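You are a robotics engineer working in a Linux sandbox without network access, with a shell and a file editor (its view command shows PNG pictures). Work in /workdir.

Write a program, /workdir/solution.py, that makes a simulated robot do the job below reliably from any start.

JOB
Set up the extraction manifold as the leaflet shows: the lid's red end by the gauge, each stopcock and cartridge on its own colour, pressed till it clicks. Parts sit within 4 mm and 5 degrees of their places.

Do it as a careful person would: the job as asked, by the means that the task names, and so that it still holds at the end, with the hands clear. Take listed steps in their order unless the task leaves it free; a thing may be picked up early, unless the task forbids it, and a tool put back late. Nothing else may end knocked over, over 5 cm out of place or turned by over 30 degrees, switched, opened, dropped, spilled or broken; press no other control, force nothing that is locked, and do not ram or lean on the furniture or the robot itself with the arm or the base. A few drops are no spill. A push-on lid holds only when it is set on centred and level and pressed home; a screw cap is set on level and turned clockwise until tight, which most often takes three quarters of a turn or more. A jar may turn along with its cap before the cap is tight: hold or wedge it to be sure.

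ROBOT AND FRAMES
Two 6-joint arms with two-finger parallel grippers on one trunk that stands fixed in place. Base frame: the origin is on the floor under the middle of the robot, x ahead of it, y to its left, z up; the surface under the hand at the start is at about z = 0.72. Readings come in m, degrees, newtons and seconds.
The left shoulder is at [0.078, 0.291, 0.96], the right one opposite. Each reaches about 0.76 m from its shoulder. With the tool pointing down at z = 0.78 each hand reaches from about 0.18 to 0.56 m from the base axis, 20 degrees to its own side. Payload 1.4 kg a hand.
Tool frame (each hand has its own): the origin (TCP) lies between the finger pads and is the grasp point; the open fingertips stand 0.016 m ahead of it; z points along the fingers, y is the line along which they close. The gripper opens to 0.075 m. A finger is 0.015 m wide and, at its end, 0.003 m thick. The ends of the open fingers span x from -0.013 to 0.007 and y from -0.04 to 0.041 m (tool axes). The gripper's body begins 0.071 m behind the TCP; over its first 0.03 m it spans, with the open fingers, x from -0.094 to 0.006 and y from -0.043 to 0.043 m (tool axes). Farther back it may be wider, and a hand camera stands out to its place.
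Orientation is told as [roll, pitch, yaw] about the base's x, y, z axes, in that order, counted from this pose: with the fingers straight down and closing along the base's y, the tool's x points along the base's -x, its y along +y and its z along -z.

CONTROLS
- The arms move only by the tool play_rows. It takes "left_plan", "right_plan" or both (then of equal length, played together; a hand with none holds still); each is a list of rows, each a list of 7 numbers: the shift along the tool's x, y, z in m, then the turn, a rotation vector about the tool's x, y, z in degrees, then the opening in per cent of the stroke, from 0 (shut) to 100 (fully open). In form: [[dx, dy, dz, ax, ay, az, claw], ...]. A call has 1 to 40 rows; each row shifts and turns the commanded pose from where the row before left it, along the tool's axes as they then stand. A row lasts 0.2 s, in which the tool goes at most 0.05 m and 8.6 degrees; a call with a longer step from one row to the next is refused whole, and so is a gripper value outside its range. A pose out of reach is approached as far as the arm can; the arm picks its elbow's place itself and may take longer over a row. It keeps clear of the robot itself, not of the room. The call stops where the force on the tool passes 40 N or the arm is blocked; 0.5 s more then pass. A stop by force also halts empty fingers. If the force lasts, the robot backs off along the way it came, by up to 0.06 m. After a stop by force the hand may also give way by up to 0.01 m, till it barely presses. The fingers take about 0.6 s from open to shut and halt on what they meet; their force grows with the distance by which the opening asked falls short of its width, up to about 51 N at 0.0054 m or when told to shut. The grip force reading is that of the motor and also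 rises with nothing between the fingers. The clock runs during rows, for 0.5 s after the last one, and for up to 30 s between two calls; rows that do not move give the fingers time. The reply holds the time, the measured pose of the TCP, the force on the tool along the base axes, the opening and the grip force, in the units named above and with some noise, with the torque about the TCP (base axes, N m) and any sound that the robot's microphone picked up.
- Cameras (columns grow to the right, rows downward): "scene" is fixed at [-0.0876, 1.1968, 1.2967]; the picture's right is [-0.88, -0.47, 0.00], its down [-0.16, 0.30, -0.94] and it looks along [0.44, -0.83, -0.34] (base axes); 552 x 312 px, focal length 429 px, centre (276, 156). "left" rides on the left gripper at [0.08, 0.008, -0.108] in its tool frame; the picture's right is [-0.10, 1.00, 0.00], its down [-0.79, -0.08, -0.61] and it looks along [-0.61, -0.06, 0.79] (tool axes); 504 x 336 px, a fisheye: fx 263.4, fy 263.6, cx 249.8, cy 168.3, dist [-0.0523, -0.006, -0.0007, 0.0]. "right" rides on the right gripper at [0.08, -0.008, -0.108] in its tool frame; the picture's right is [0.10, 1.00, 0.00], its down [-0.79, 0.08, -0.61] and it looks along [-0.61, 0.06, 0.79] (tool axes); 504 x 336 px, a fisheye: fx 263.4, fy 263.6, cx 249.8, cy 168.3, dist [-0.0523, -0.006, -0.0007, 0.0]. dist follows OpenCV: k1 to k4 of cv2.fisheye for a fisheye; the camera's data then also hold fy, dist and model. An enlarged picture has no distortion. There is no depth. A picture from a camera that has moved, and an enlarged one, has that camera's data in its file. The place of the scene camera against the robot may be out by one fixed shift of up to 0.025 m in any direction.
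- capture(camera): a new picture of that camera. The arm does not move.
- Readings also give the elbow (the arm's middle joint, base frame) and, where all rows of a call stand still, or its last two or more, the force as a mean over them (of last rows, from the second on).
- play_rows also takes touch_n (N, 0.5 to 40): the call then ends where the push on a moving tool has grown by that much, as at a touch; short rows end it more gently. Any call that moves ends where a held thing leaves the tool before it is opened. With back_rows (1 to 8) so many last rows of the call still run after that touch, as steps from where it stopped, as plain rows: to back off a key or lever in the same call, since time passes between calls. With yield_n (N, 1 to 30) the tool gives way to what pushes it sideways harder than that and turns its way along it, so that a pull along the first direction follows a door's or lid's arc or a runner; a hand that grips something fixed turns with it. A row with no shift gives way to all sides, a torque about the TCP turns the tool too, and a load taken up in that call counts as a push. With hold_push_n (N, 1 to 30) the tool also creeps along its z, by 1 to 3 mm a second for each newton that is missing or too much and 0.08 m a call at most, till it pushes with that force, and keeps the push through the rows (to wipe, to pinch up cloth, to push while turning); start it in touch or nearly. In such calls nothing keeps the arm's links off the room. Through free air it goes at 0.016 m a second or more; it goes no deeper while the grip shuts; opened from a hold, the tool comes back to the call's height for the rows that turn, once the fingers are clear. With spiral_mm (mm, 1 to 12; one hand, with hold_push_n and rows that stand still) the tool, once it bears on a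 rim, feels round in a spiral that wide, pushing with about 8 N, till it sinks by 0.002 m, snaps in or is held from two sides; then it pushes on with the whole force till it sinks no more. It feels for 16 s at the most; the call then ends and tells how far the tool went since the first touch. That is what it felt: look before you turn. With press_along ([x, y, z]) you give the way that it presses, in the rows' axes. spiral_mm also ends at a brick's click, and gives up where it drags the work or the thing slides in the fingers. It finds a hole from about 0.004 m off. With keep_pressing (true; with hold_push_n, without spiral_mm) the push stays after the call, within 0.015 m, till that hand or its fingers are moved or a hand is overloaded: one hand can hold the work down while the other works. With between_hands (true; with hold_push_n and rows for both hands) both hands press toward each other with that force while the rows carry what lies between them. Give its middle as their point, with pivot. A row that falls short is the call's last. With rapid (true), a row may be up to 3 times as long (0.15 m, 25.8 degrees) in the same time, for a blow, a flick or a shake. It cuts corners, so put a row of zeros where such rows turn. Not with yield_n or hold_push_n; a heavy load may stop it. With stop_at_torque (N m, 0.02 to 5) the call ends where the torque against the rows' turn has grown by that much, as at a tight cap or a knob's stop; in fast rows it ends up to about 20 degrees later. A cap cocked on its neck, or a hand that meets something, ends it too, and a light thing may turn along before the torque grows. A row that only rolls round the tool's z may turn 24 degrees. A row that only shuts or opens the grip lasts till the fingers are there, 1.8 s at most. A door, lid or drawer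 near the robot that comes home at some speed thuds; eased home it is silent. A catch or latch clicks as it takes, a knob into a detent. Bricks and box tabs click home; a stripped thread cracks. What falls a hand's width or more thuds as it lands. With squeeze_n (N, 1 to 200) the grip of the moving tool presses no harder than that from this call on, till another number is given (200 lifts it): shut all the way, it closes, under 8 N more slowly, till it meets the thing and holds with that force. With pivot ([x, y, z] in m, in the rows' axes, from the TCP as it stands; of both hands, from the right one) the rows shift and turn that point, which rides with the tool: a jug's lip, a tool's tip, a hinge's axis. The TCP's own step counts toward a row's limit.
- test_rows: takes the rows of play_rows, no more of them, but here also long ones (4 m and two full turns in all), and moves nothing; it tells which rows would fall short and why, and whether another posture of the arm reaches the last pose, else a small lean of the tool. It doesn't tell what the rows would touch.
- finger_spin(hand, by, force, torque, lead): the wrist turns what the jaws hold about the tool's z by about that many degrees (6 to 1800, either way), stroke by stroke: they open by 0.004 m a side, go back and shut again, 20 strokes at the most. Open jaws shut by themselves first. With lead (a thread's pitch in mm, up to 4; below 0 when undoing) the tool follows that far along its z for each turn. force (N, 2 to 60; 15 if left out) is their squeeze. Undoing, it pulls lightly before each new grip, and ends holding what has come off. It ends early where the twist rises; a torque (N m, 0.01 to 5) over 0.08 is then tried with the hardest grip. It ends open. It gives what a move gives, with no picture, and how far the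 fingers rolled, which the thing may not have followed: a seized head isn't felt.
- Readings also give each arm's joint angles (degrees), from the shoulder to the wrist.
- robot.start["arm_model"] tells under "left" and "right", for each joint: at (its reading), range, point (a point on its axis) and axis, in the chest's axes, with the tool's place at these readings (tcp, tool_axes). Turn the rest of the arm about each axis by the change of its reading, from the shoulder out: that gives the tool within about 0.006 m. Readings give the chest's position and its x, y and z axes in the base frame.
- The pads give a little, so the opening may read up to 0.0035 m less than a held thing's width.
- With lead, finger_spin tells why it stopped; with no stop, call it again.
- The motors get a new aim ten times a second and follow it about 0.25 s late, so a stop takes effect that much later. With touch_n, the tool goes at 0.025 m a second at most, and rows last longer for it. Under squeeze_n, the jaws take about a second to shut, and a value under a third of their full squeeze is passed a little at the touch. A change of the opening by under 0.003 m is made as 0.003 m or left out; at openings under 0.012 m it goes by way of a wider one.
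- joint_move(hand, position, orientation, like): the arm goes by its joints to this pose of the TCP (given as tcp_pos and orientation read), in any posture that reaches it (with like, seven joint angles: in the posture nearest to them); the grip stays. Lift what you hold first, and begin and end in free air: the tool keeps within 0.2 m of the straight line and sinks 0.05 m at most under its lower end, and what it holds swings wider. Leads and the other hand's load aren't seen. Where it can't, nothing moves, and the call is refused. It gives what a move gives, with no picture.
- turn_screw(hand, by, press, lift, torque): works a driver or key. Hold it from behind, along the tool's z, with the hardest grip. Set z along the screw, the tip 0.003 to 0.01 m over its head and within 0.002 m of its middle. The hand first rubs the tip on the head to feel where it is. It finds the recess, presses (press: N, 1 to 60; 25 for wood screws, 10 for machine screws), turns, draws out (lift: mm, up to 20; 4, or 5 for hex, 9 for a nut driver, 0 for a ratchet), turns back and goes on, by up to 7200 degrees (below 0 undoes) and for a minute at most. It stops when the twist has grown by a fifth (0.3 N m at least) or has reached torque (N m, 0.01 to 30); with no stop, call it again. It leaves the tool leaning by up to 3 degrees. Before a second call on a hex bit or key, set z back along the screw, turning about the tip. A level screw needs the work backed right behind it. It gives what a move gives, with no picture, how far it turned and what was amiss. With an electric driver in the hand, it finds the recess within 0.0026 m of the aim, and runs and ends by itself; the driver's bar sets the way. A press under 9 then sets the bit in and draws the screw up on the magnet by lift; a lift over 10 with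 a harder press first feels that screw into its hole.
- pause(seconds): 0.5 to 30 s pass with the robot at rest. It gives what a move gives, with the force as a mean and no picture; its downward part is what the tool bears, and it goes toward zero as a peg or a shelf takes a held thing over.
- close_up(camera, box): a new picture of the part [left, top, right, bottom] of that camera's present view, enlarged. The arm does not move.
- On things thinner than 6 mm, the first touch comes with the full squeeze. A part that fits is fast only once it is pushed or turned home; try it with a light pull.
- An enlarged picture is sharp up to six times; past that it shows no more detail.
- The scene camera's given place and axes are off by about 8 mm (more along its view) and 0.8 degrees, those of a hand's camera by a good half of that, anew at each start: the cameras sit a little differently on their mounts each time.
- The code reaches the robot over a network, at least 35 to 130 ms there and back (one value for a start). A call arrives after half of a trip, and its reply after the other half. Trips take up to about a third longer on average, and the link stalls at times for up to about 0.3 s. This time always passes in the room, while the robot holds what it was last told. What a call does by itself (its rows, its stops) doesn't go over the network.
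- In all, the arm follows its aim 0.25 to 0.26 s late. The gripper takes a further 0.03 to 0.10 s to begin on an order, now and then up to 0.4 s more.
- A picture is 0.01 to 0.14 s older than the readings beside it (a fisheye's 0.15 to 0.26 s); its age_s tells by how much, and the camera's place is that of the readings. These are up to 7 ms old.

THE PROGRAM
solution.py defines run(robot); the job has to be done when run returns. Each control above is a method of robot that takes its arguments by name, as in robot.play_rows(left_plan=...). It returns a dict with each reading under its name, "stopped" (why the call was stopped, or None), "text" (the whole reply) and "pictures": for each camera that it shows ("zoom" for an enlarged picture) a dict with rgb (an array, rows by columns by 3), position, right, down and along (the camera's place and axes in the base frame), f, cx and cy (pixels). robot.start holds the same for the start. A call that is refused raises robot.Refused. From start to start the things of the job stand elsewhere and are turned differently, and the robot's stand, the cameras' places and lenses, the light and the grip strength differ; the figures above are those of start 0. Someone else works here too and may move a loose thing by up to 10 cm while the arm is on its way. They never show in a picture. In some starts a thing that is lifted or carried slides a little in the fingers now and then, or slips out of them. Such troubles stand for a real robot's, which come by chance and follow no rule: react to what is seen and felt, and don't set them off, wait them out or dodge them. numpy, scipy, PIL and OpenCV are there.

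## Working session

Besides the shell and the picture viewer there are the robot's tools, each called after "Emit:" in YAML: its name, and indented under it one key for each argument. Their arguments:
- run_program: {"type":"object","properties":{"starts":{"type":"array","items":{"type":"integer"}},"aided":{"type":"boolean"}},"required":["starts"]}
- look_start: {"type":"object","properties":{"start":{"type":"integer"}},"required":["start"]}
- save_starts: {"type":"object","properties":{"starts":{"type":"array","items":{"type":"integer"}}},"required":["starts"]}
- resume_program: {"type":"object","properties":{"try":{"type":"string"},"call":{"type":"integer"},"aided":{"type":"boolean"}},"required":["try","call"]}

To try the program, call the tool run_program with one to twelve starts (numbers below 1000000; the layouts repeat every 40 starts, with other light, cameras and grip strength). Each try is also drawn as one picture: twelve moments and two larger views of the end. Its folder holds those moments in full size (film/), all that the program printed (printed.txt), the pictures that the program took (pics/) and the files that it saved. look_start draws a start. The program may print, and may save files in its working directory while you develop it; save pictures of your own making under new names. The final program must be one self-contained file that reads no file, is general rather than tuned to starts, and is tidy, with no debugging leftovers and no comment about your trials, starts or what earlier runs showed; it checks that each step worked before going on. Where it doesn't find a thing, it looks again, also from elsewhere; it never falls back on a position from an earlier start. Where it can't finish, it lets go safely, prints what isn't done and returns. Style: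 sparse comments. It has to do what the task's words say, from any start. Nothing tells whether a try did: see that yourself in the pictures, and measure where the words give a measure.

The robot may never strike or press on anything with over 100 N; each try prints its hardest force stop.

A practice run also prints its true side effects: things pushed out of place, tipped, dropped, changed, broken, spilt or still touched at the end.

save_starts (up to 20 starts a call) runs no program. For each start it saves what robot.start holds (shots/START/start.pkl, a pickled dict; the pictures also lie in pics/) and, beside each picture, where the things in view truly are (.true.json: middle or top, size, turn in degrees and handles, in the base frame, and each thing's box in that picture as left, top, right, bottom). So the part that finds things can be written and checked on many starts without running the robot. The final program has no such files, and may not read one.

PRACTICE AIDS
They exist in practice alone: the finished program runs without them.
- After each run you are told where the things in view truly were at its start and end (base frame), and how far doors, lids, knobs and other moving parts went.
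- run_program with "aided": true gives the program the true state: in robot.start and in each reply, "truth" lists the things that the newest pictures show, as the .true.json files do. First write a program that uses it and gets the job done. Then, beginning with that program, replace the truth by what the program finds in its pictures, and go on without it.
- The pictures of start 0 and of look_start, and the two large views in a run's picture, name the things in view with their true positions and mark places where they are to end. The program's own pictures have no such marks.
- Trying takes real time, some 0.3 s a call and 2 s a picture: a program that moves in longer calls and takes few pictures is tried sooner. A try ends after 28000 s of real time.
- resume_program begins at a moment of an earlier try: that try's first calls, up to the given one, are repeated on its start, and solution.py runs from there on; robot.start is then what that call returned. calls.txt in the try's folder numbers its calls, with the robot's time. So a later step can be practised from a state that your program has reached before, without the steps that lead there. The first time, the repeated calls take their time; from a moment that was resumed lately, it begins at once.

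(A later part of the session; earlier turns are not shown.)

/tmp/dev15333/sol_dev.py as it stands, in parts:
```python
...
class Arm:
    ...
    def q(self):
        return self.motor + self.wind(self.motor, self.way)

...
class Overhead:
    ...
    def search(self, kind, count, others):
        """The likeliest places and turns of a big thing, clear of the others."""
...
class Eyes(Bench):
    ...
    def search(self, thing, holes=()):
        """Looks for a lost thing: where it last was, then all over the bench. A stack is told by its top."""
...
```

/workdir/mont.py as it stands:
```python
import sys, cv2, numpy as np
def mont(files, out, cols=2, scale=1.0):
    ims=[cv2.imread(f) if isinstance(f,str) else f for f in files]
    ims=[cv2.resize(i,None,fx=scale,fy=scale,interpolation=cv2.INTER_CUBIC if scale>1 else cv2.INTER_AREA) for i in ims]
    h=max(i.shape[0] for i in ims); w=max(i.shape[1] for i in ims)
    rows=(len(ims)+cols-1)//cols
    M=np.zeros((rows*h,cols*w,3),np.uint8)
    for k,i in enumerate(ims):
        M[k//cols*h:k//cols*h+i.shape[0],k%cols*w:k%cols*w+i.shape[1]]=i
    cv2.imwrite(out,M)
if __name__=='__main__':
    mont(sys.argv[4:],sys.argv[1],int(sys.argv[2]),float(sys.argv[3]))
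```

```bash
cd /workdir; cat src/20_arm.py; cat src/90_dev.py; cat ed.py; cat t122.py
```

```text
# ------------------------------------------------------------------ the arms

SAG = np.array([0, 0.05, 0.07, 0.2, 0.3, 0]) * DEG
LASH = np.array([0.12, 0.05, 0.03, 0.07, 0.1, 0.16]) * DEG
LOADED_LASH = np.array([0, 0.04, 0.0, 0.13, 0.08, 0.07]) * DEG
DRAG = np.array([0.3, 0.3, 0.4, 0.55, 0.72, 0.52]) * DEG
DRAG_PER_NM = np.array([0, 0.11, 0.11, 0.45, 0.3, 0]) * DEG
# How far a nudge of each joint tends to go wrong: going on, and turning back.
SCATTER = np.array([[0.06, 0.2, 0.2, 0.06, 0.06, 0.07], [0.2, 0.35, 0.35, 0.14, 0.14, 0.15]]) * DEG
NUDGES = [list(joints) for count in range(1, 6) for joints in combinations((0, 2, 3, 4, 5), count)]
STROKE = 0.075
LEAN = turned(np.eye(4), (0, -1.1 * DEG, 0), np.array([0.28, 0, TABLE]))


def read_pose(reply, side):
    roll, pitch, yaw = np.array(reply[side + "_orientation"]) * DEG
    return pose(turn(2, yaw) @ turn(1, pitch) @ turn(0, roll) @ DOWN, reply[side + "_tcp_pos"])


class Arm:
    """One soft arm. Callers deal in true poses; offsets, sag and friction are made up for here."""

    def __init__(self, robot, side):
        self.robot, self.side = robot, side
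        self.offset, self.base, self.bias = np.zeros(6), LEAN, np.zeros(3)
        self.claw, self.way = 100.0, np.zeros(6)
        self.held, self.grasp, self.width, self.weight, self.clicked = None, np.eye(4), 0.0, 0.0, False
        # Lag of each joint behind its command: (drag + drag per N m * load) * way + bias.
        self.lag = np.stack([DRAG, DRAG_PER_NM, np.zeros(6)], 1)
        self.lag_cov = np.array([np.diag([0.25 * DEG, 0.3 * k + 1e-6, 0.3 * DEG]) ** 2 for k in DRAG_PER_NM])
        self.read(robot.start)
        self.other, self.adrift, self.upsets = None, True, []
        self.aim, self.aim_pose = self.motor, read_pose(robot.start, side)
        picture = robot.start["pictures"][side]
        self.mount = inv(read_pose(robot.start, side)) @ picture_pose(picture)
        self.lens, self.cast = Lens(picture), np.ones(3, np.float32)

    # -- where it is

    def read(self, reply):
        self.reply, side = reply, self.side
        q = np.array(reply[side + "_joint angles"])[[0, 1, 3, 4, 5, 6]] * DEG
        J = jacobian(side, q)[:3]
        miss = np.array(reply[side + "_tcp_pos"]) - fk(side, q)[:3, 3]
        self.motor = q + J.T @ np.linalg.solve(J @ J.T + 0.05 * np.eye(3), miss)
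        self.gap = reply[side + "_finger_gap"]
        sounds = re.findall("snap|click|pop", reply["text"])
        self.clicked = sounds[-1] != "pop" if sounds else self.clicked
        self.correct(0)

    def correct(self, shift):
        """Takes note that hereabouts the tool is off by this much."""
        self.base, self.bias = shifted(self.base, shift), self.bias + shift
        if self.held:
            self.held.pose = self.tool @ inv(self.grasp)

    def anchor(self):
        """At the start and after a stop the command isn't known exactly, so it is set anew."""
        q = self.motor if self.motor[2] > 20 * DEG else ik(self.side, fk(self.side, self.motor))[0]
        self.aim = q + self.lead(q, 0 * self.way)
        self.aim_pose = fk(self.side, self.aim)
        R = self.aim_pose[:3, :3] @ DOWN
        angles = np.arctan2((R[2, 1], -R[2, 0], R[1, 0]), (R[2, 2], norm(R[:2, 0]), R[0, 0])) / DEG
        with suppress(self.robot.Refused):
            self.read(self.robot.joint_move(hand=self.side, position=self.aim_pose[:3, 3].tolist(), orientation=angles.tolist(),
                                            like=np.insert(q / DEG, 2, 0).tolist()))
            self.adrift = bool(self.reply["stopped"])
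        note("anchored", self.side, not self.adrift, (self.aim - self.motor) / DEG)

    def wind(self, q, way):
        """How far the links stand from the motors."""
        torque = gravity_torque(self.side, q)
        return self.offset + SAG * torque + LOADED_LASH * np.tanh(torque / 0.05) - LASH * way

    @property
    def q(self):
        return self.motor + self.wind(self.motor, self.way)

    @property
    def tool(self):
        return self.fk(self.q)

    def fk(self, q):
        return self.base @ fk(self.side, q)

    def ik(self, T):
        return ik(self.side, inv(self.base) @ T)

    def jacobian(self, q, point):
        return np.kron(np.eye(2), self.base[:3, :3]) @ jacobian(self.side, q, point)

    # -- what it holds

    def hold(self, thing, place):
        self.held, thing.pose, self.grasp = thing, place, inv(place) @ self.tool

    @property
    def tip(self):
        """The held thing's lower end in the tool frame."""
        return inv(self.grasp)[:3, 3]

    @property
    def emptied(self):
        return self.claw == 0 and self.gap < max(self.width - 0.005, 0.0012)

    def tool_for(self, station, height):
        return shifted(station.pose, height * EZ) @ self.grasp

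    def set_gap(self, gap):
        self.claw = float(np.clip(100 * gap / STROKE, 0, 100))

    def grip(self, gap, rows):
        self.set_gap(gap)
        self.send([self.aim] * rows)

    # -- friction

    def _lag_terms(self, q, way):
        load = abs(gravity_torque(self.side, q))
        return np.stack([way, way * load, np.ones_like(load)], -1)

    def lead(self, q, way):
        """How far the command must lie beyond the motors to move them this way."""
        borne = self.weight * self.jacobian(q, self.tip)[..., 2, :] / STIFFNESS if self.weight else 0
        return (self._lag_terms(q, way) * self.lag).sum(-1) + borne

    def command(self, q, way):
        return q - self.wind(q, way) + self.lead(q, way)

    @property
    def stray(self):
        """How the present lag differs from the expected one."""
        return self.aim - self.motor - self.lead(self.motor, self.way)

    def learn(self, before):
        moved = (self.motor - before) * self.way > 0.3 * DEG
        terms, miss = self._lag_terms(self.motor, self.way), self.stray
        for j in np.flatnonzero(moved & (abs(miss) < 1.2 * DEG) & (not self.weight)):
            self.lag_cov[j][2, 2] += (0.03 * DEG) ** 2
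            spread = self.lag_cov[j] @ terms[j]
            gain = spread / (terms[j] @ spread + (0.2 * DEG) ** 2)
            self.lag[j] += gain * miss[j]
            self.lag_cov[j] -= np.outer(gain, spread)

    def aims_for(self, path):
        """Commands that make the links follow these joint angles; joints that needn't move are eased."""
        path, ways = np.array(path), []
        here, way = self.q, self.way.copy()
        for k, q in enumerate(path):
            soon = path[min(k + 2, len(path) - 1)] - here
            way = np.where(abs(soon) > 0.1 * DEG, np.sign(soon), way)
            here = np.where((q - here) * way > 0, q, here)
            ways.append(way)
        still = (abs(path - self.q) <= 0.1 * DEG).all(0)
        slack = self.motor + self.lead(self.motor, 0 * way)
        eased = slack + np.clip((self.aim - slack) / 2, -DRAG, DRAG)
        self.way = way
        return np.where(still, eased, self.command(path, np.array(ways)))

    # -- moving

    def rows(self, aims):
        """Rows of play_rows that lead through these commanded joint angles."""
        rows, ahead = [], [np.clip(aim, LOW + [0, 0, 18 * DEG, 0, 0, 0], HIGH) for aim in aims]
        while ahead:
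            T = fk(self.side, ahead[0])
            step = inv(self.aim_pose) @ T
            shift, spin = step[:3, 3], rotvec(step[:3, :3]) / DEG
            if norm(shift) > 0.049 or norm(spin) > 8.5:
                ahead.insert(0, (self.aim + ahead[0]) / 2)
            else:
                rows.append([*shift.tolist(), *spin.tolist(), self.claw])
                self.aim, self.aim_pose = ahead.pop(0), T
        return rows

    def send(self, aims):
        note_aims(self, aims)
        if abs(np.diff([self.aim, *aims], axis=0)).max() > 30 * DEG:
            raise Failed("a pose is out of the arm's reach")
        return play({self: self.rows(aims)})

    def follow(self, path, free=True):
        before = self.motor
        stopped = self.send(self.aims_for([*path] + [path[-1]] * (2 if free else 1)))
        if free and not stopped:
            self.learn(before)
        return stopped

    def joint_path(self, goal, start, pace):
        T = fk(self.side, np.linspace(start, goal, 9))
        steps = inv(T[:-1]) @ T[1:]
        need = max(norm(steps[:, :3, 3]).max() / 0.04, max(norm(rotvec(s[:3, :3])) for s in steps) / (7 * DEG))
        return list(np.linspace(start, goal, int(8 * need / pace) + 2)[1:])

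    def glide(self, goal, step=0.01, free=True):
        """Moves the tool along a straight line."""
        start = self.tool
        twist = twist_of(goal @ inv(start), start[:3, 3])
        count = int(max(norm(twist[:3]) / step, norm(twist[3:]) / (4 * DEG))) + 1
        poses = motion(np.linspace(0, 1, count + 1)[1:, None] * twist, start[:3, 3]) @ start
        return self.follow(self.ik(poses)[0], free)

    def rise(self, height, step=0.008, free=False):
        return self.glide(shifted(self.tool, height * EZ), step, free)

    def swung(self, q, point, height):
        """The posture in which the shoulder alone has brought a point of the tool to this height."""
        q = q.copy()
        for _ in range(3):
            q[1] += (height - apply(self.fk(q), point)[2]) / self.jacobian(q, point)[2, 1]
        return q

    def above(self, goal, point, height):
        return self.swung(self.ik(goal)[0], point, apply(goal, point)[2] + height)

    def dip(self, point, height):
        """Moves the shoulder alone, so that the tool keeps to a known arc however the joint sticks."""
        count = int(abs(apply(self.tool, point)[2] - height) / 0.005) + 1
        return self.follow(np.linspace(self.q, self.swung(self.q, point, height), count + 1)[1:], False)

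    def settle(self, point, height):
        for _ in range(2):
            if abs(apply(self.tool, point)[2] - height) > 0.0012:
                self.nudge(self.swung(self.q, point, height) - self.q)

    def take_aim(self, goal, point, within, turn_within, tries=5):
        """Nudges as few joints as will do, till a dip would bring a point of the tool to its place in the goal.

        Returns how far the point has been moved."""
        start = apply(self.tool, point)
        scale = np.r_[within, within, 0.006, np.ones(3) * turn_within]
        for tried in range(tries + 1):
            q = self.swung(self.q, point, apply(goal, point)[2])
            T, J = self.fk(q), self.jacobian(q, point)
            miss = twist_of(goal @ inv(T), apply(T, point)) / scale
            effect = (J - np.outer(J[:, 1] * (1, 1, 0, 1, 1, 1), J[2] / J[2, 1])) / scale[:, None]
            least, change = miss @ miss, np.zeros(6)
            if norm((miss * scale)[:3]) > 0.04 or norm((miss * scale)[3:]) > 25 * DEG:
                raise Failed("the hand is far from its aim")
            if tried == tries or norm(miss[:2]) < 1 and norm(miss[3:]) < 1.5:
                break
            for joints in NUDGES:
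                step = np.zeros(6)
                step[joints] = np.linalg.lstsq(effect[:, joints], miss, rcond=None)[0]
                scatter = np.where(step * self.way > 0, *SCATTER) * (step != 0) * norm(effect.T)
                cost = norm(effect @ step - miss) ** 2 + scatter @ scatter * (0.3 if tried < 2 else 1)
                if cost < least and abs(step).max() < 12 * DEG:
                    least, change = cost, step
            if not change.any():
                break
            note_nudge(self, miss * scale, change)
            self.nudge(change)
        note("aimed", tried, 1000 * (miss * scale)[:2], (miss * scale)[3:] / DEG)
        return norm(apply(self.tool, point) - start)

    def nudge(self, change):
        way = np.where(change == 0, self.way, np.sign(change))
        spare = np.where(way == self.way, np.clip(self.stray * way, -0.1 * DEG, 0.5 * DEG), 0) * way
        aim = np.where(change == 0, self.aim, self.command(self.q + change, way) + spare)
        self.way = way
        self.send([aim] * 2)

    def press(self, goal, push, at, rows=3, keen=1):
        """Makes for a pose, with a push at a point of the tool that grows over the rows; if keen, against the joints' friction."""
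        q = self.ik(goal)[0]
        self.way = np.where(abs(q - self.q) > 0.1 * DEG, np.sign(q - self.q), self.way)
        aim = self.command(q, keen * self.way) + push @ self.jacobian(q, at)[:3] / STIFFNESS
        return self.send([*np.linspace(self.aim, aim, rows + 1)[1:], aim])

    def urge(self, way, length, most):
        """Steps the fingertips along this way, pushing as hard as that takes up to the most; returns how far they got."""
        start, gone, push, risen = self.tool, 0.0, 0.0, 0.0
        for _ in range(22):
            if gone < length and push <= most:
                self.press(shifted(start, (gone + 0.005) * way - risen * EZ), push * (way - 0.25 * EZ), PADS, 2)
                moved = apply(self.tool, PADS) - apply(start, PADS)
                note("urged", push, 1000 * moved @ way, 1000 * moved[2])
                push = max(push + max(1.5, most / 9) * (1 if moved @ way < gone + 0.002 else -1), 0)
                gone, risen = moved @ way, np.clip(risen + 0.7 * moved[2], -0.004, 0.008)
        return gone


def play(plans):
    """Plays the rows of one or both arms; tells why they were stopped, if they were."""
    one, elbow = next(iter(plans)), min(min(arm.motor[2], arm.aim[2]) for arm in plans)
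    # Near full stretch an arm takes seconds to come to rest.
    length = max(len(rows) for rows in plans.values()) + int(np.interp(elbow / DEG, (33, 48), (11, 0)))
    for first in range(0, length, 40):
        count = min(40, length - first)
        reply = one.robot.play_rows(**{arm.side + "_plan": (rows[first:] + [[0] * 6 + [arm.claw]] * count)[:count]
                                       for arm, rows in plans.items()})
        for arm in one, one.other:
            arm.read(reply)
            arm.adrift |= bool(reply["stopped"]) or f"{arm.side} hand out of reach" in reply["text"]
        note_reply(reply, plans)
        for arm in one, one.other:
            if arm.adrift and (reply["stopped"] or first + count == length):
                arm.anchor()
        for arm in plans:
            if arm.held and arm.emptied:
                raise Failed(f"the {arm.held.kind} left the fingers")
        if reply["stopped"]:
            return reply["stopped"]
    return None
import pickle, time, traceback, glob, sys
np.set_printoptions(precision=2, suppress=True, linewidth=200)
DEV = dict(n=0, t=0.0, keys=None, calls=0, aims=None, log=None, last=[], t0=time.time())


def note(*a):
    line = " ".join([f"[{DEV['t']:.0f}]"] + [f"{x:.4g}" if isinstance(x, (float, np.floating)) else str(x) for x in a])
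    DEV['last'] = DEV['last'][-1:] + [line]
    print(line, file=DEV['log'] or sys.stdout, flush=True)


def note_aims(arm, aims):
    DEV['aims'] = dict(aim0=arm.aim, motor0=arm.motor, aims=np.array(aims), who=sys._getframe(2).f_code.co_name)


def note_nudge(arm, miss, change):
    note("  nudge", 1000 * miss[:2], miss[3:] / DEG, "by", change / DEG)


def note_leg(leg):
    note("leg", leg.arm.side, leg.cost, "tilt", tilt_of(leg.grasp) / DEG, 1000 * leg.grasp[:3, 3], f"w{leg.width} to", leg.station.host, leg.station.pose[:3, 3])


def note_reply(r, plans):
    DEV['t'] = r['time_s']
    if DEV['t'] > DEV.get('limit', 1e9):
        raise TimeoutError('limit')
    if DEV['keys'] is None:
        DEV['keys'] = {l.split(':')[0] for l in r['text'].splitlines()} | {s + '_mean force' for s in SIDES} | {'stops so far'}
    for l in r['text'].splitlines():
        if l.split(':')[0] not in DEV['keys'] and 'joints allow' not in l:
            note("SAYS", l)
    with open("moves.pkl", "ab") as f:
        for arm in plans:
            pickle.dump(dict(DEV['aims'] or {}, t=DEV['t'], side=arm.side, aim=arm.aim, motor=arm.motor, way=arm.way, weight=arm.weight, force=r[arm.side + '_ft_force'],
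                             lead=arm.lead(arm.motor, arm.way), held=arm.held and arm.held.kind, stopped=r['stopped'], gap=arm.gap), f)
    DEV['aims'] = None


def overlay(view, things, others):
    im = view.rgb.copy()
    for o in outlines_of(things, view, others, 0.002):
        for p, s in zip(o.pixels, o.scores()):
            cv2.circle(im, np.round(p * 8).astype(int), 7, (0, 255, 255) if s > 0.3 else (255, 0, 255), -1, cv2.LINE_AA, 3)
    return im


def plain(t):
    return dict(vars(t), host=None)


def note_fit(label, things, fits, others, extra=(), views=None):
    DEV['n'] += 1
    n, views = DEV['n'], views or fits[0].views
    for thing, found in zip(things, fits):
        new = found.thing
        note(f"fit{n}", label, thing, f"q{found.quality:.2f}", *[f"{s.mean():.2f}/{len(s)}" for s in found.scores if len(s) and len(views) > 1], 1000 * (new.centre - thing.centre),
             rotvec(new.pose[:3, :3] @ thing.pose[:3, :3].T) / DEG)
    data, shown = [], [f.thing for f in fits] + [t.moved(fits[-1].change) for t in extra]
    for i, v in enumerate(views):
        cv2.imwrite(f"f{n:03d}_{label}{i}.jpg", overlay(v, shown, others)[..., ::-1], [1, 85])
        data.append(dict(png=cv2.imencode(".png", v.rgb, [16, 1])[1], lens=vars(v.lens).copy(), side=v.arm.side, motor=v.motor, way=v.way, gap=v.gap, other_arm=v.other_arm,
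                         q=v.q, pose=v.pose, mount=v.arm.mount, cast=v.arm.cast, base=v.arm.base, offset=v.arm.offset))
    with open("fits.pkl", "ab") as f:
        pickle.dump(dict(n=n, t=DEV['t'], label=label, thing=[plain(t) for t in things], found=[plain(t) for t in shown], q=[f.quality for f in fits],
                         views=data, others=[plain(t) for t in others]), f)


def note_search(thing, found, views, others):
    note_fit("search", [thing], [found] if found else [], others, (), views) if views else note("no views")


def note_lid(label, job, lid, station):
    miss = twist_of(inv(station.pose) @ lid.pose, np.zeros(3))
    T = {t['name']: t for t in DEV.get('truth', [])}
    a, b = next((t for n, t in T.items() if 'tank' in n), None), next((t for n, t in T.items() if 'lid' in n), None)
    true = ""
    if a and b:
        d = (np.array(b['centre']) - a['centre']) @ turn(2, a['yaw'] * DEG)
        true = f"TRUE {1000 * d} z{b['centre'][2]} yaw {b['yaw'] - a['yaw']} tilt {b['tilt']} tank {a['centre']} {a['yaw']}"
    note("LID", label, 1000 * miss[:3], miss[3:] / DEG, true)


class Counted:
    def __init__(self, robot):
        self.robot, self.start, self.Refused = robot, robot.start, robot.Refused

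    def __getattr__(self, name):
        def call(**k):
            DEV['calls'] += 1
            r = getattr(self.robot, name)(**k)
            DEV['truth'] = list({t['name']: t for t in DEV.get('truth', []) + list(r.get('truth') or [])}.values())
            DEV['stamp'] = r.get('time_s', DEV.get('stamp'))
            return r
        return call


def note_checkpoint(job, label):
    r = job.robot.pause(seconds=0.5)
    for a in job.arms:
        a.read(r)
    ref = lambda t: t and job.things.index(t)
    state = dict(things=[dict(vars(t), host=ref(t.host)) for t in job.things], posts=[astuple(p) for p in job.posts], marks=job.marks, outline=job.outline, time=r['time_s'], calls=DEV['calls'],
                 arms=[{k: vars(v) if k == 'lens' else ref(v) if k == 'held' else v for k, v in vars(a).items() if k not in ('robot', 'reply', 'other')} for a in job.arms])
    pickle.dump(state, open(f"cp_{r['time_s']:.1f}.pkl", "wb"))
    note("CHECKPOINT", label, "call", DEV['calls'], f"cpu {time.process_time():.0f} wall {time.time() - DEV['t0']:.0f}")


def restore(robot, path=None):
    state = pickle.load(open(path or sorted(glob.glob(f"/workdir/runs/*_start{start_number()}*/cp_{robot.start['time_s']:.1f}.pkl"))[-1], "rb"))
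    job = Job.__new__(Job)
    job.robot, job.things, job.posts, job.arms = robot, [Thing(**t) for t in state['things']], [Solids(*p) for p in state['posts']], []
    job.shoved = []
    job.marks = state.get('marks', np.array([p.pose[0, :3, 3] + (p.size[0, 2] - 0.01) * EZ for p in job.posts]))
    job.outline = state.get('outline', cv2.convexHull(np.float32([t.corners[:, :2] for t in job.things]).reshape(-1, 2))[:, 0])
    for t in job.things:
        t.host = None if t.host is None else job.things[t.host]
    for d in state['arms']:
        a = Arm.__new__(Arm)
        a.__dict__.update(d, robot=robot, lens=Lens.__new__(Lens), held=None if d['held'] is None else job.things[d['held']])
        a.lens.__dict__.update(d['lens'])
        a.upsets = d.get('upsets', [])
        if robot:
            a.read(robot.start)
            a.anchor()
        job.arms.append(a)
    job.arms[0].other, job.arms[1].other = job.arms[::-1]
    DEV['calls'] = state['calls']
    return job


def start_number():
    import re
    return int(re.search(r"start(\d+)", os.getcwd()).group(1))


def dev_run(robot, steps):
    DEV['log'] = open("log.txt", "w")
    robot = Counted(robot)
    try:
        if robot.start['time_s'] > 1:
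            job = restore(robot)
        else:
            job = Job(robot)
            job.take_stock()
            note("things", len(job.things))
            note_checkpoint(job, "survey")
        steps(job)
    except Exception as e:
        traceback.print_exc(file=DEV['log'])
        print("EXC", repr(e), "after", DEV['last'][-1][:100])
    note("cpu", time.process_time())
def sub(f,a,b,n=1):
    f='/workdir/src/'+f if not f.startswith('/') else f
    import glob; f=glob.glob(f+'*')[0]
    s=open(f).read(); assert a in s,(f,a); open(f,'w').write(s.replace(a,b) if n==0 else s.replace(a,b,n))
def between(f,a,b,new):
    import glob; f=glob.glob(('/workdir/src/'+f if not f.startswith('/') else f)+'*')[0]
    s=open(f).read(); i=s.index(a); j=s.index(b,i+len(a)) if b else len(s); open(f,'w').write(s[:i]+new+s[j:])
from dev import *
cp=sorted(glob.glob('runs/028_start269/cp_*.pkl'),key=lambda s:float(s.split('_')[-1][:-4]))
J=restore(None,[c for c in cp if float(c.split('_')[-1][:-4])<=1040][-1])
t=J.the('stopcock',5)
for k in range(4):
    leg=J.plan(t,J.goals(t),0,5+k); print(leg.cost,leg.arm.side,tilt_of(leg.grasp)/DEG,leg.station.host)
    leg.arm.upsets.append(shifted(t.pose@leg.grasp,0.02*EZ))
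```

```bash
cd /workdir; cat lg.sh; cat t102.py | head -30; grep -n "==\|TROUBLE\|STUCK" runs/030_start79/log.txt | sed -n 8,50p | cut -c1-150; python3 t102.py 030_start79 50
```

```text
#!/bin/bash
# lg.sh RUN START FROM TO [grep -v pattern]
awk -v a=$3 -v b=$4 '{t=substr($1,2,length($1)-2)+0; if(t>=a&&t<=b) print}' /workdir/runs/$1_start$2/log.txt | grep -v "so far\|${5:-nudge\|arrived}" | sed 's/  */ /g; s/\[ /[/g; s/ \]/]/g' | cut -c1-${W:-170}
from dev import *
import sys
cp=sorted(glob.glob(f'runs/{sys.argv[1]}/cp_*.pkl'),key=lambda s:float(s.split('_')[-1][:-4]))
t=float(sys.argv[2])
J=restore(None,[c for c in cp if float(c.split('_')[-1][:-4])<=t][-1])
# top view map
def px(p): return (int(500-p[1]*900), int(720-p[0]*900))
im=np.full((560,1000,3),255,np.uint8)
cols=[(255,0,0),(255,140,0),(200,200,0),(0,160,0),(0,0,255),(160,0,200)]
for p in J.posts:
    c=p.pose[0,:3,3]; cv2.circle(im,px(c),int(p.size[0,0]*900),(180,180,180),1); cv2.putText(im,f"{(c[2]+p.size[0,2]-.72)*1000:.0f}",px(c),0,.3,(90,90,90))
for t in J.things:
    h=cv2.convexHull(np.int32([px(p) for p in t.corners])); cv2.polylines(im,[h],True,cols[t.colour] if 0<=t.colour<6 else (0,0,0),1)
cv2.polylines(im,[np.int32([px(p) for p in J.outline])],True,(0,200,200),1)
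for s in SIDES: cv2.circle(im,px(shoulder(s)+(.05,0,0)),5,(0,0,0),-1)
show([im],'a',1)
308:[453] == lid 0 2.2
390:[588] == red stopcock 0 5
505:[752] == orange stopcock 0 5
583:[854] == yellow stopcock 0 5
659:[958] == green stopcock 0 5
680:[987] TROUBLE the stopcock left the fingers [ 0.39 -0.24  0.85]
813:[1192] == blue stopcock 0 5
888:[1287] == purple stopcock 0 5
893:[1297] TROUBLE the purple stopcock is not where it was [ 0.32 -0.27  0.73]
1002:[1454] STUCK the purple stopcock is nowhere to be seen
1003:[1454] == purple stopcock 0 5
1112:[1603] STUCK the purple stopcock is nowhere to be seen
1113:[1603] == purple stopcock 4 6.5
1222:[1750] STUCK the purple stopcock is nowhere to be seen
1223:[1750] == purple stopcock 3 495
1330:[1899] STUCK the purple stopcock is nowhere to be seen
1338:[1909] == red cartridge 0 5
1387:[1986] == orange cartridge 0 5
1448:[2087] == yellow cartridge 0 5
1496:[2167] == green cartridge 0 5
1551:[2255] == blue cartridge 0 5Traceback (most recent call last):
  File "/workdir/t102.py", line 5, in <module>
    J=restore(None,[c for c in cp if float(c.split('_')[-1][:-4])<=t][-1])
                   ~~~~~~~~~~~~~~~~~~~~~~~~~~~~~~~~~~~~~~~~~~~~~~~~~~^^^^
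IndexError: list index out of range
```

```bash
cd /workdir; ls runs/030_start79/cp_* | head -3; python3 t102.py 030_start79 590; ./lg.sh 030 79 588 760 "nudge\|arrived\|travel\|aimed" | head -50; ls runs/030_start79/*.jpg | sed -n 60,75p
```

```text
runs/030_start79/cp_1193.1.pkl
runs/030_start79/cp_1288.1.pkl
runs/030_start79/cp_129.3.pkl
[588] fit59 lid lid q0.76 [0.1 0.06 0.83] [-0.27 -0.17 -0.2]
[588] LID True [-1.09 -2.85 3.37] [-0.25 0.04 0.05]
[588] CHECKPOINT lid call 359 cpu 42 wall 774
[588] == red stopcock 0 5
[588] leg right 13.44 tilt -90 [11.4 3.05 0.] w0.0047 to None [0.44 0.01 0.73]
[600] fit60 spot red stopcock q0.74 [0.57 0.85 -0.65] [1.01 3.02 -0.89]
[603] fit61 spot red stopcock q0.82 0.84/168 0.82/167 [0.41 -0.09 0.36] [0.04 -0.67 0.14]
[610] shut 0.0032 [-1.94 -0. -2.4] -0.5087
[612] fit62 hold red stopcock q0.64 [0.61 -0.53 -7.06] [9.96 -8.31 0.94]
[612] seat 1.458 None -120 0
[618] SAYS heard: thud
[621] lowered [2.58 1.22 3.37]
[624] leave 0 -0.05 -0.1 -0.3 -2
[625] leg right 6.635 tilt 55 [10.62 6.13 35.67] w0.013 to stopcock rack [0.41 -0.13 0.73]
[635] fit63 spot red stopcock q0.82 [2.44 1.13 -0.67] [-33.11 19.97 -2.48]
[635] leg right 6.922 tilt 62 [12.25 -1.61 41.9] w0.013 to stopcock rack [0.41 -0.13 0.73]
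[639] fit64 spot red stopcock q0.80 0.81/188 0.80/168 [0.75 -0.29 -0.43] [7.37 -4.82 0.24]
[645] shut 0.0112 [1.04 0. -0.32] 0.3763
[646] fit65 hold red stopcock q0.81 [-0.34 0.07 0.3] [-7.15 4.96 0.18]
[646] seat 0.3113 stopcock rack 135 0
[654] watch left 0.2723
[657] fit66 sight red stopcock q0.79 0.75/137 0.85/122 [0.41 0.31 -0.01] [1.04 0.61 -24.58]
[657] fit66 sight stopcock rack q0.78 0.76/310 0.83/204 [1.76 -0.93 -0.26] [-0.04 -0.46 -0.06]
[661] fit67 sight red stopcock q0.81 0.81/138 0.85/113 [0.09 0.23 0.03] [-0.12 -0.24 -0.28]
[661] fit67 sight stopcock rack q0.79 0.78/329 0.83/205 [0.01 0.51 0.04] [0.08 -0.01 -0.11]
[669] dipped [-1.1 -1.08 -0.69]
[670] PECK stopcock stopcock rack 0 [-3.58 -2.69 -10.5]
[671] lowered [-3. -1.5 -1.01]
[674] leave 0 -0.05 -0.1 -0.3 -2
[676] fit68 sight red stopcock q0.83 0.87/154 0.83/174 [-1.5 -3.2 0.56] [0.26 0.11 -0.91]
[676] fit68 sight stopcock rack q0.79 0.82/256 0.77/238 [-1.32 -3.23 0.44] [0.02 0.03 0.42]
[676] SEATED red stopcock [-0.53 0.06 0.07] [-0.24 0. -1.32]
[676] leg left 1.707 tilt 30 [-2.53 -9.46 39.53] w0.013 to lid [0.61 0.13 0.85]
[684] fit69 spot red stopcock q0.82 [-3.99 -0.99 2.99] [-0.23 0.96 -2.04]
[686] fit70 spot red stopcock q0.82 0.83/209 0.83/213 [0.23 -0.1 -0.66] [-0.04 0.05 0.17]
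[696] shut 0.0118 [1.61 0. 0.16] 0.2972
[697] fit71 hold red stopcock q0.72 [0.1 -1.15 0.62] [0.26 1.24 -0.36]
[697] seat 1.721 lid 0 0
[702] watch right 0.2732
[707] fit72 sight red stopcock q0.62 0.78/81 0.56/174 [0. 0.05 -0.04] [0.32 -0.2 0.94]
[707] fit72 sight lid q0.63 0.70/431 0.59/557 [-1.48 -2.17 2.39] [0.14 0.21 -0.51]
[707] seat 1.744 lid 0 0
[714] watch right 0.2746
[718] fit73 sight red stopcock q0.61 0.77/82 0.55/161 [-1.03 0.43 0.78] [0.16 -0.24 0.27]
[718] fit73 sight lid q0.64 0.72/415 0.60/557 [-0.87 -0.22 1.31] [-0.23 0.2 0.15]
[728] fit74 sight red stopcock q0.61 0.78/83 0.54/151 [0.16 0.1 -0.16] [-0.16 0.11 0.59]
[728] fit74 sight lid q0.64 0.70/408 0.61/555 [0.01 0.64 0.07] [0.08 -0.06 -0.23]
[739] dipped [1.2 -0.29 0.34]
[741] PECK stopcock lid 0 [-0.66 -0.01 -9.04]
[742] press 8 12.87 [-0.95 0.03 -1.5] None
runs/030_start79/f037_sight0.jpg
runs/030_start79/f037_sight1.jpg
runs/030_start79/f038_sight0.jpg
runs/030_start79/f038_sight1.jpg
runs/030_start79/f039_sight0.jpg
runs/030_start79/f039_sight1.jpg
runs/030_start79/f040_spot0.jpg
runs/030_start79/f041_spot0.jpg
runs/030_start79/f041_spot1.jpg
runs/030_start79/f042_hold0.jpg
runs/030_start79/f043_sight0.jpg
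runs/030_start79/f043_sight1.jpg
runs/030_start79/f044_sight0.jpg
runs/030_start79/f044_sight1.jpg
runs/030_start79/f045_sight0.jpg
runs/030_start79/f045_sight1.jpg
```

```bash
cd /workdir; python3 mont.py v/b.png 3 1 v/a.png runs/030_start79/f060_spot0.jpg runs/030_start79/f061_spot1.jpg runs/030_start79/f062_hold0.jpg runs/030_start79/f063_spot0.jpg; python3 -c "
from PIL import Image; print(Image.open('v/b.png').size)"
```

```text
(3000, 1120)
```

View /workdir/v/b.png

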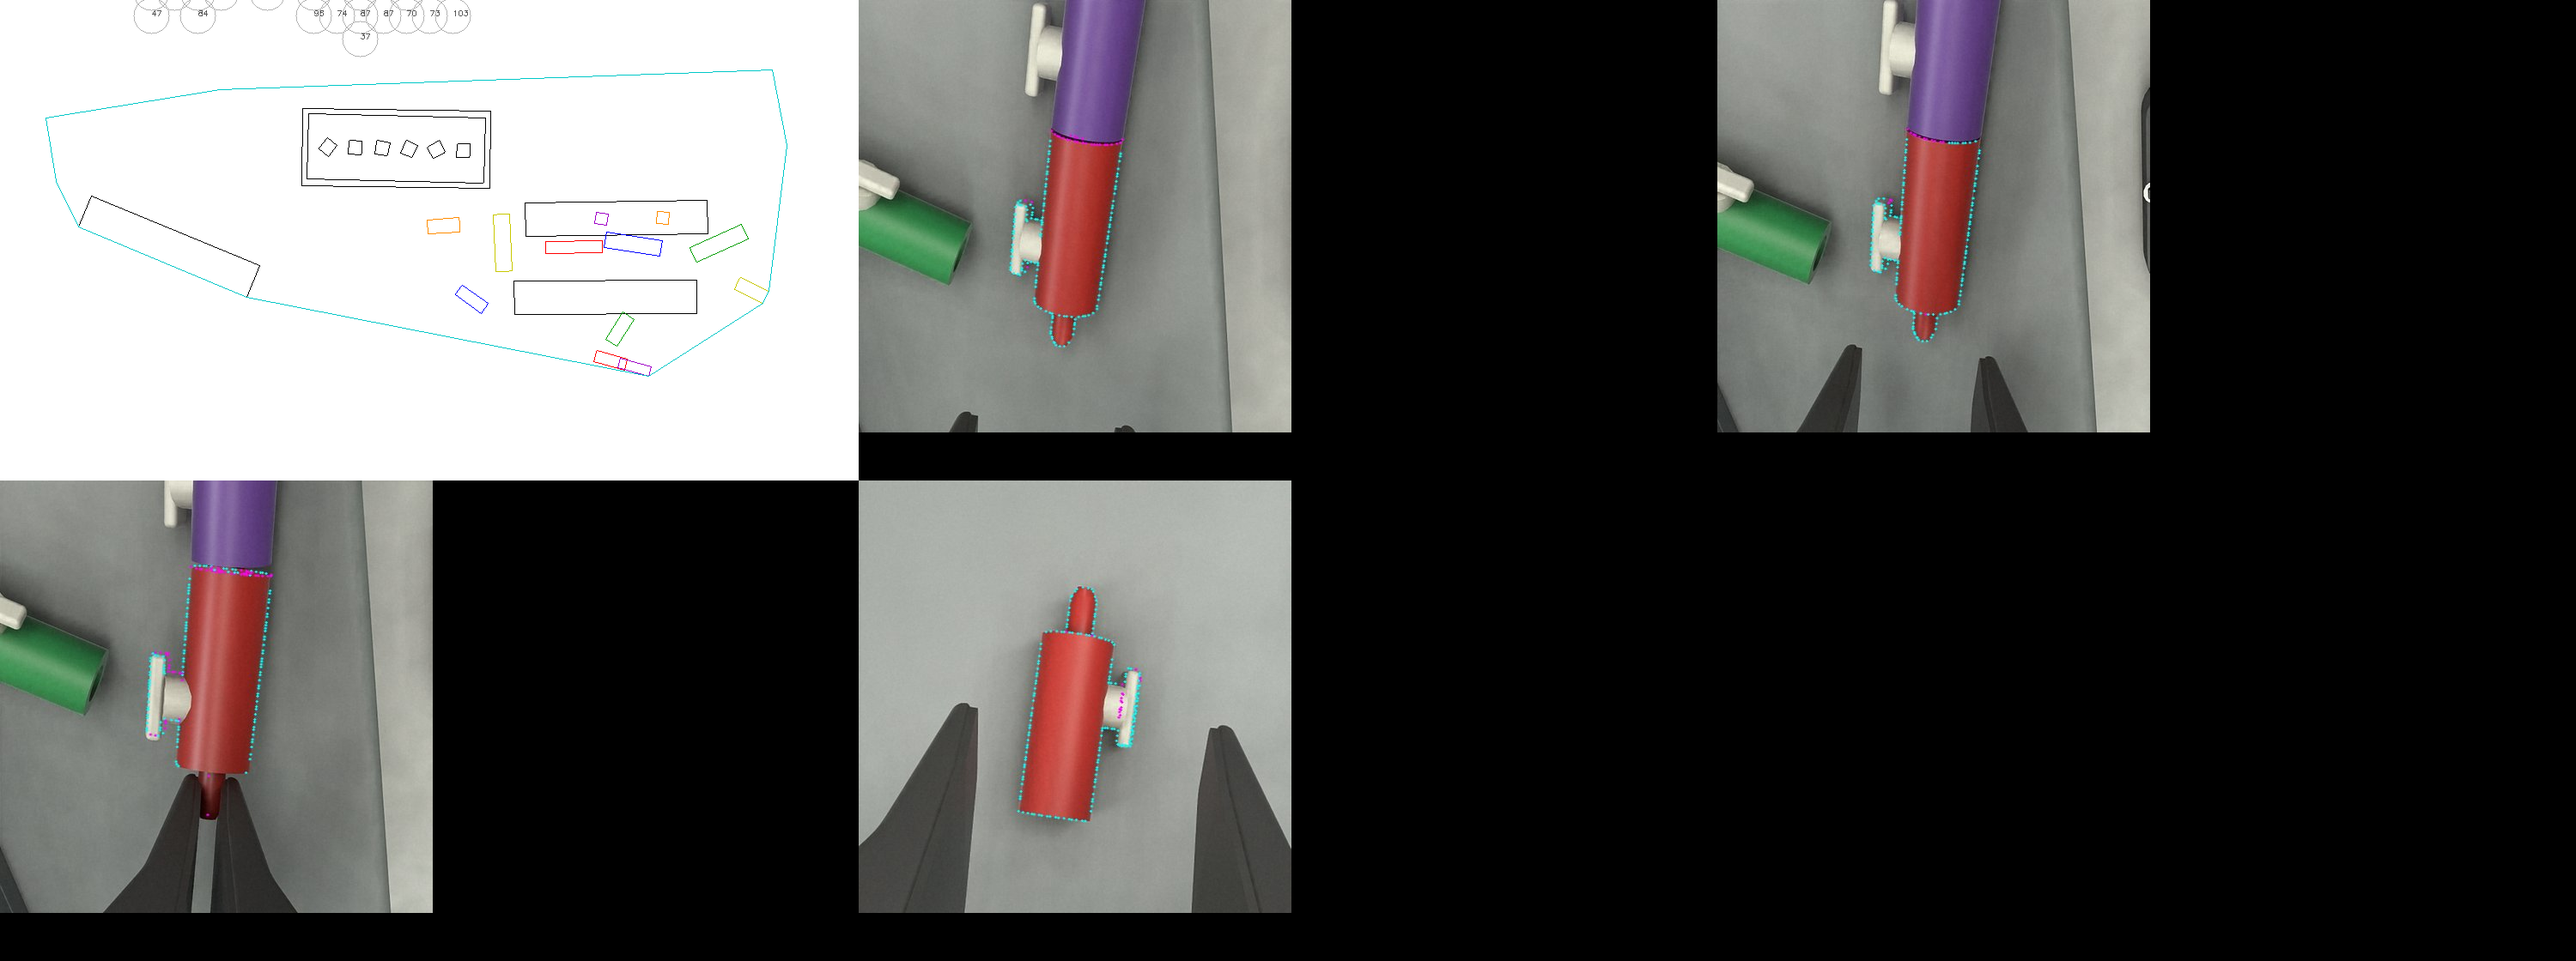

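```bash
cd /workdir; cat > t124.py <<'E'
import re,glob,collections
for kind in ('carrier','lid'):
    rows=[]
    for f in sorted(glob.glob('runs/0[23][0-9]_start*/log.txt')):
        seq=[]
        for l in open(f):
            m=re.search(r'fit\d+ (spot|hold) %s q([-\d.]+)'%kind,l)
            if m:
                seq.append((m[1][0],float(m[2])))
                if m[1]=='hold': rows.append((f.split('/')[1],seq)); seq=[]
    print(kind,len(rows))
    import numpy as np
    last=np.array([[s[-2][1],s[-1][1]] for _,s in rows if len(s)>1])
    print(np.percentile(last,[0,2,5,10,25,50,90],axis=0).round(2).T)
    for n,s in rows:
        if len(s)>1 and (s[-2][1]<0.6 or s[-1][1]<0.45): print('  ',n,s)
E
python3 t124.py; sed -n 1,257p src/40_fit.py | grep -n "def " ; grep -n "hull" src/3*.py
```

```text
carrier 155
[[0.47 0.53 0.62 0.74 0.78 0.82 0.87]
 [0.28 0.68 0.71 0.72 0.76 0.79 0.88]]
   021_start1 [('s', 0.81), ('s', 0.47), ('h', 0.77)]
   022_start45 [('s', 0.8), ('s', 0.53), ('h', 0.76)]
   023_start20 [('s', 0.87), ('s', 0.57), ('h', 0.79)]
   030_start119 [('s', 0.48), ('s', 0.52), ('h', 0.28)]
lid 202
[[0.45 0.58 0.63 0.67 0.72 0.77 0.83]
 [0.18 0.35 0.4  0.44 0.54 0.71 0.8 ]]
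   020_start14 [('s', 0.78), ('s', 0.72), ('h', 0.44)]
   020_start14 [('s', 0.79), ('s', 0.73), ('h', 0.41)]
   020_start14 [('s', 0.8), ('s', 0.78), ('h', 0.34)]
   020_start5 [('s', 0.73), ('s', 0.7), ('h', 0.39)]
   021_start1 [('s', 0.71), ('s', 0.81), ('s', 0.74), ('h', 0.18)]
   021_start13 [('s', 0.78), ('s', 0.68), ('h', 0.41)]
   021_start13 [('s', 0.75), ('s', 0.7), ('h', 0.43)]
   021_start14 [('s', 0.67), ('s', 0.75), ('s', 0.66), ('h', 0.43)]
   021_start14 [('s', 0.78), ('s', 0.73), ('h', 0.39)]
   021_start16 [('s', 0.73), ('s', 0.59), ('h', 0.45)]
   021_start18 [('s', 0.79), ('s', 0.71), ('h', 0.35)]
   022_start12 [('s', 0.76), ('s', 0.72), ('h', 0.44)]
   022_start14 [('s', 0.72), ('s', 0.78), ('s', 0.68), ('h', 0.32)]
   022_start14 [('s', 0.79), ('s', 0.45), ('h', 0.46)]
   022_start45 [('s', 0.68), ('s', 0.62), ('h', 0.41)]
   023_start22 [('s', 0.78), ('s', 0.18), ('s', 0.17), ('s', 0.16), ('s', 0.18), ('s', 0.77), ('s', 0.52), ('s', 0.75), ('s', 0.47), ('h', 0.36)]
   023_start25 [('s', 0.76), ('s', 0.73), ('s', 0.61), ('h', 0.44)]
   023_start30 [('s', 0.8), ('s', 0.76), ('h', 0.26)]
   023_start31 [('s', 0.78), ('s', 0.83), ('s', 0.61), ('s', 0.51), ('h', 0.4)]
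   028_start101 [('s', 0.53), ('s', 0.75), ('s', 0.69), ('h', 0.44)]
   028_start102 [('s', 0.82), ('s', 0.57), ('h', 0.72)]
   028_start269 [('s', 0.75), ('s', 0.74), ('s', 0.75), ('h', 0.42)]
   028_start36 [('s', 0.74), ('s', 0.75), ('s', 0.58), ('h', 0.46)]
   028_start38 [('s', 0.78), ('s', 0.75), ('h', 0.35)]
   030_start119 [('s', 0.77), ('s', 0.74), ('h', 0.44)]
   030_start51 [('s', 0.8), ('s', 0.73), ('h', 0.42)]
   030_start76 [('s', 0.75), ('s', 0.62), ('h', 0.39)]
17:    def __str__(self):
21:    def shape(self):
25:    def solids(self):
30:    def hull(self):
34:    def axis(self):
38:    def upright(self):
42:    def root(self):
45:    def at(self, z=0.0, x=0.0, y=0.0):
49:    def centre(self):
53:    def corners(self):
56:    def moved(self, change):
60:def edge_strength(inner, outer, inside, outside, step):
72:    def __init__(self, thing, view, others, reach=0.0):
100:    def __len__(self):
103:    def _find_steps(self, span):
115:    def misses(self, pixels, blur):
122:    def scores(self, pixels=None):
125:    def agreement(self, changes, blur):
135:def spread_matrix(shift, spin, frame=np.eye(3)):
141:def outlines_of(group, view, others, reach=0.0):
146:def likeliest(group, prior, views, others):
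166:    def count(self):
170:    def quality(self):
177:def fit_all(groups, priors, views, others, reach, changes=None):
209:def fit(group, prior, views, others, reach, start=np.eye(4)):
215:def best(fits):
219:def locate(group, prior, views, others):
227:def best_roll(stopcock, views, others):
229:    def pale_patches(view):
238:    def worth(place):
252:def pinpoint(group, prior, views, others):
```

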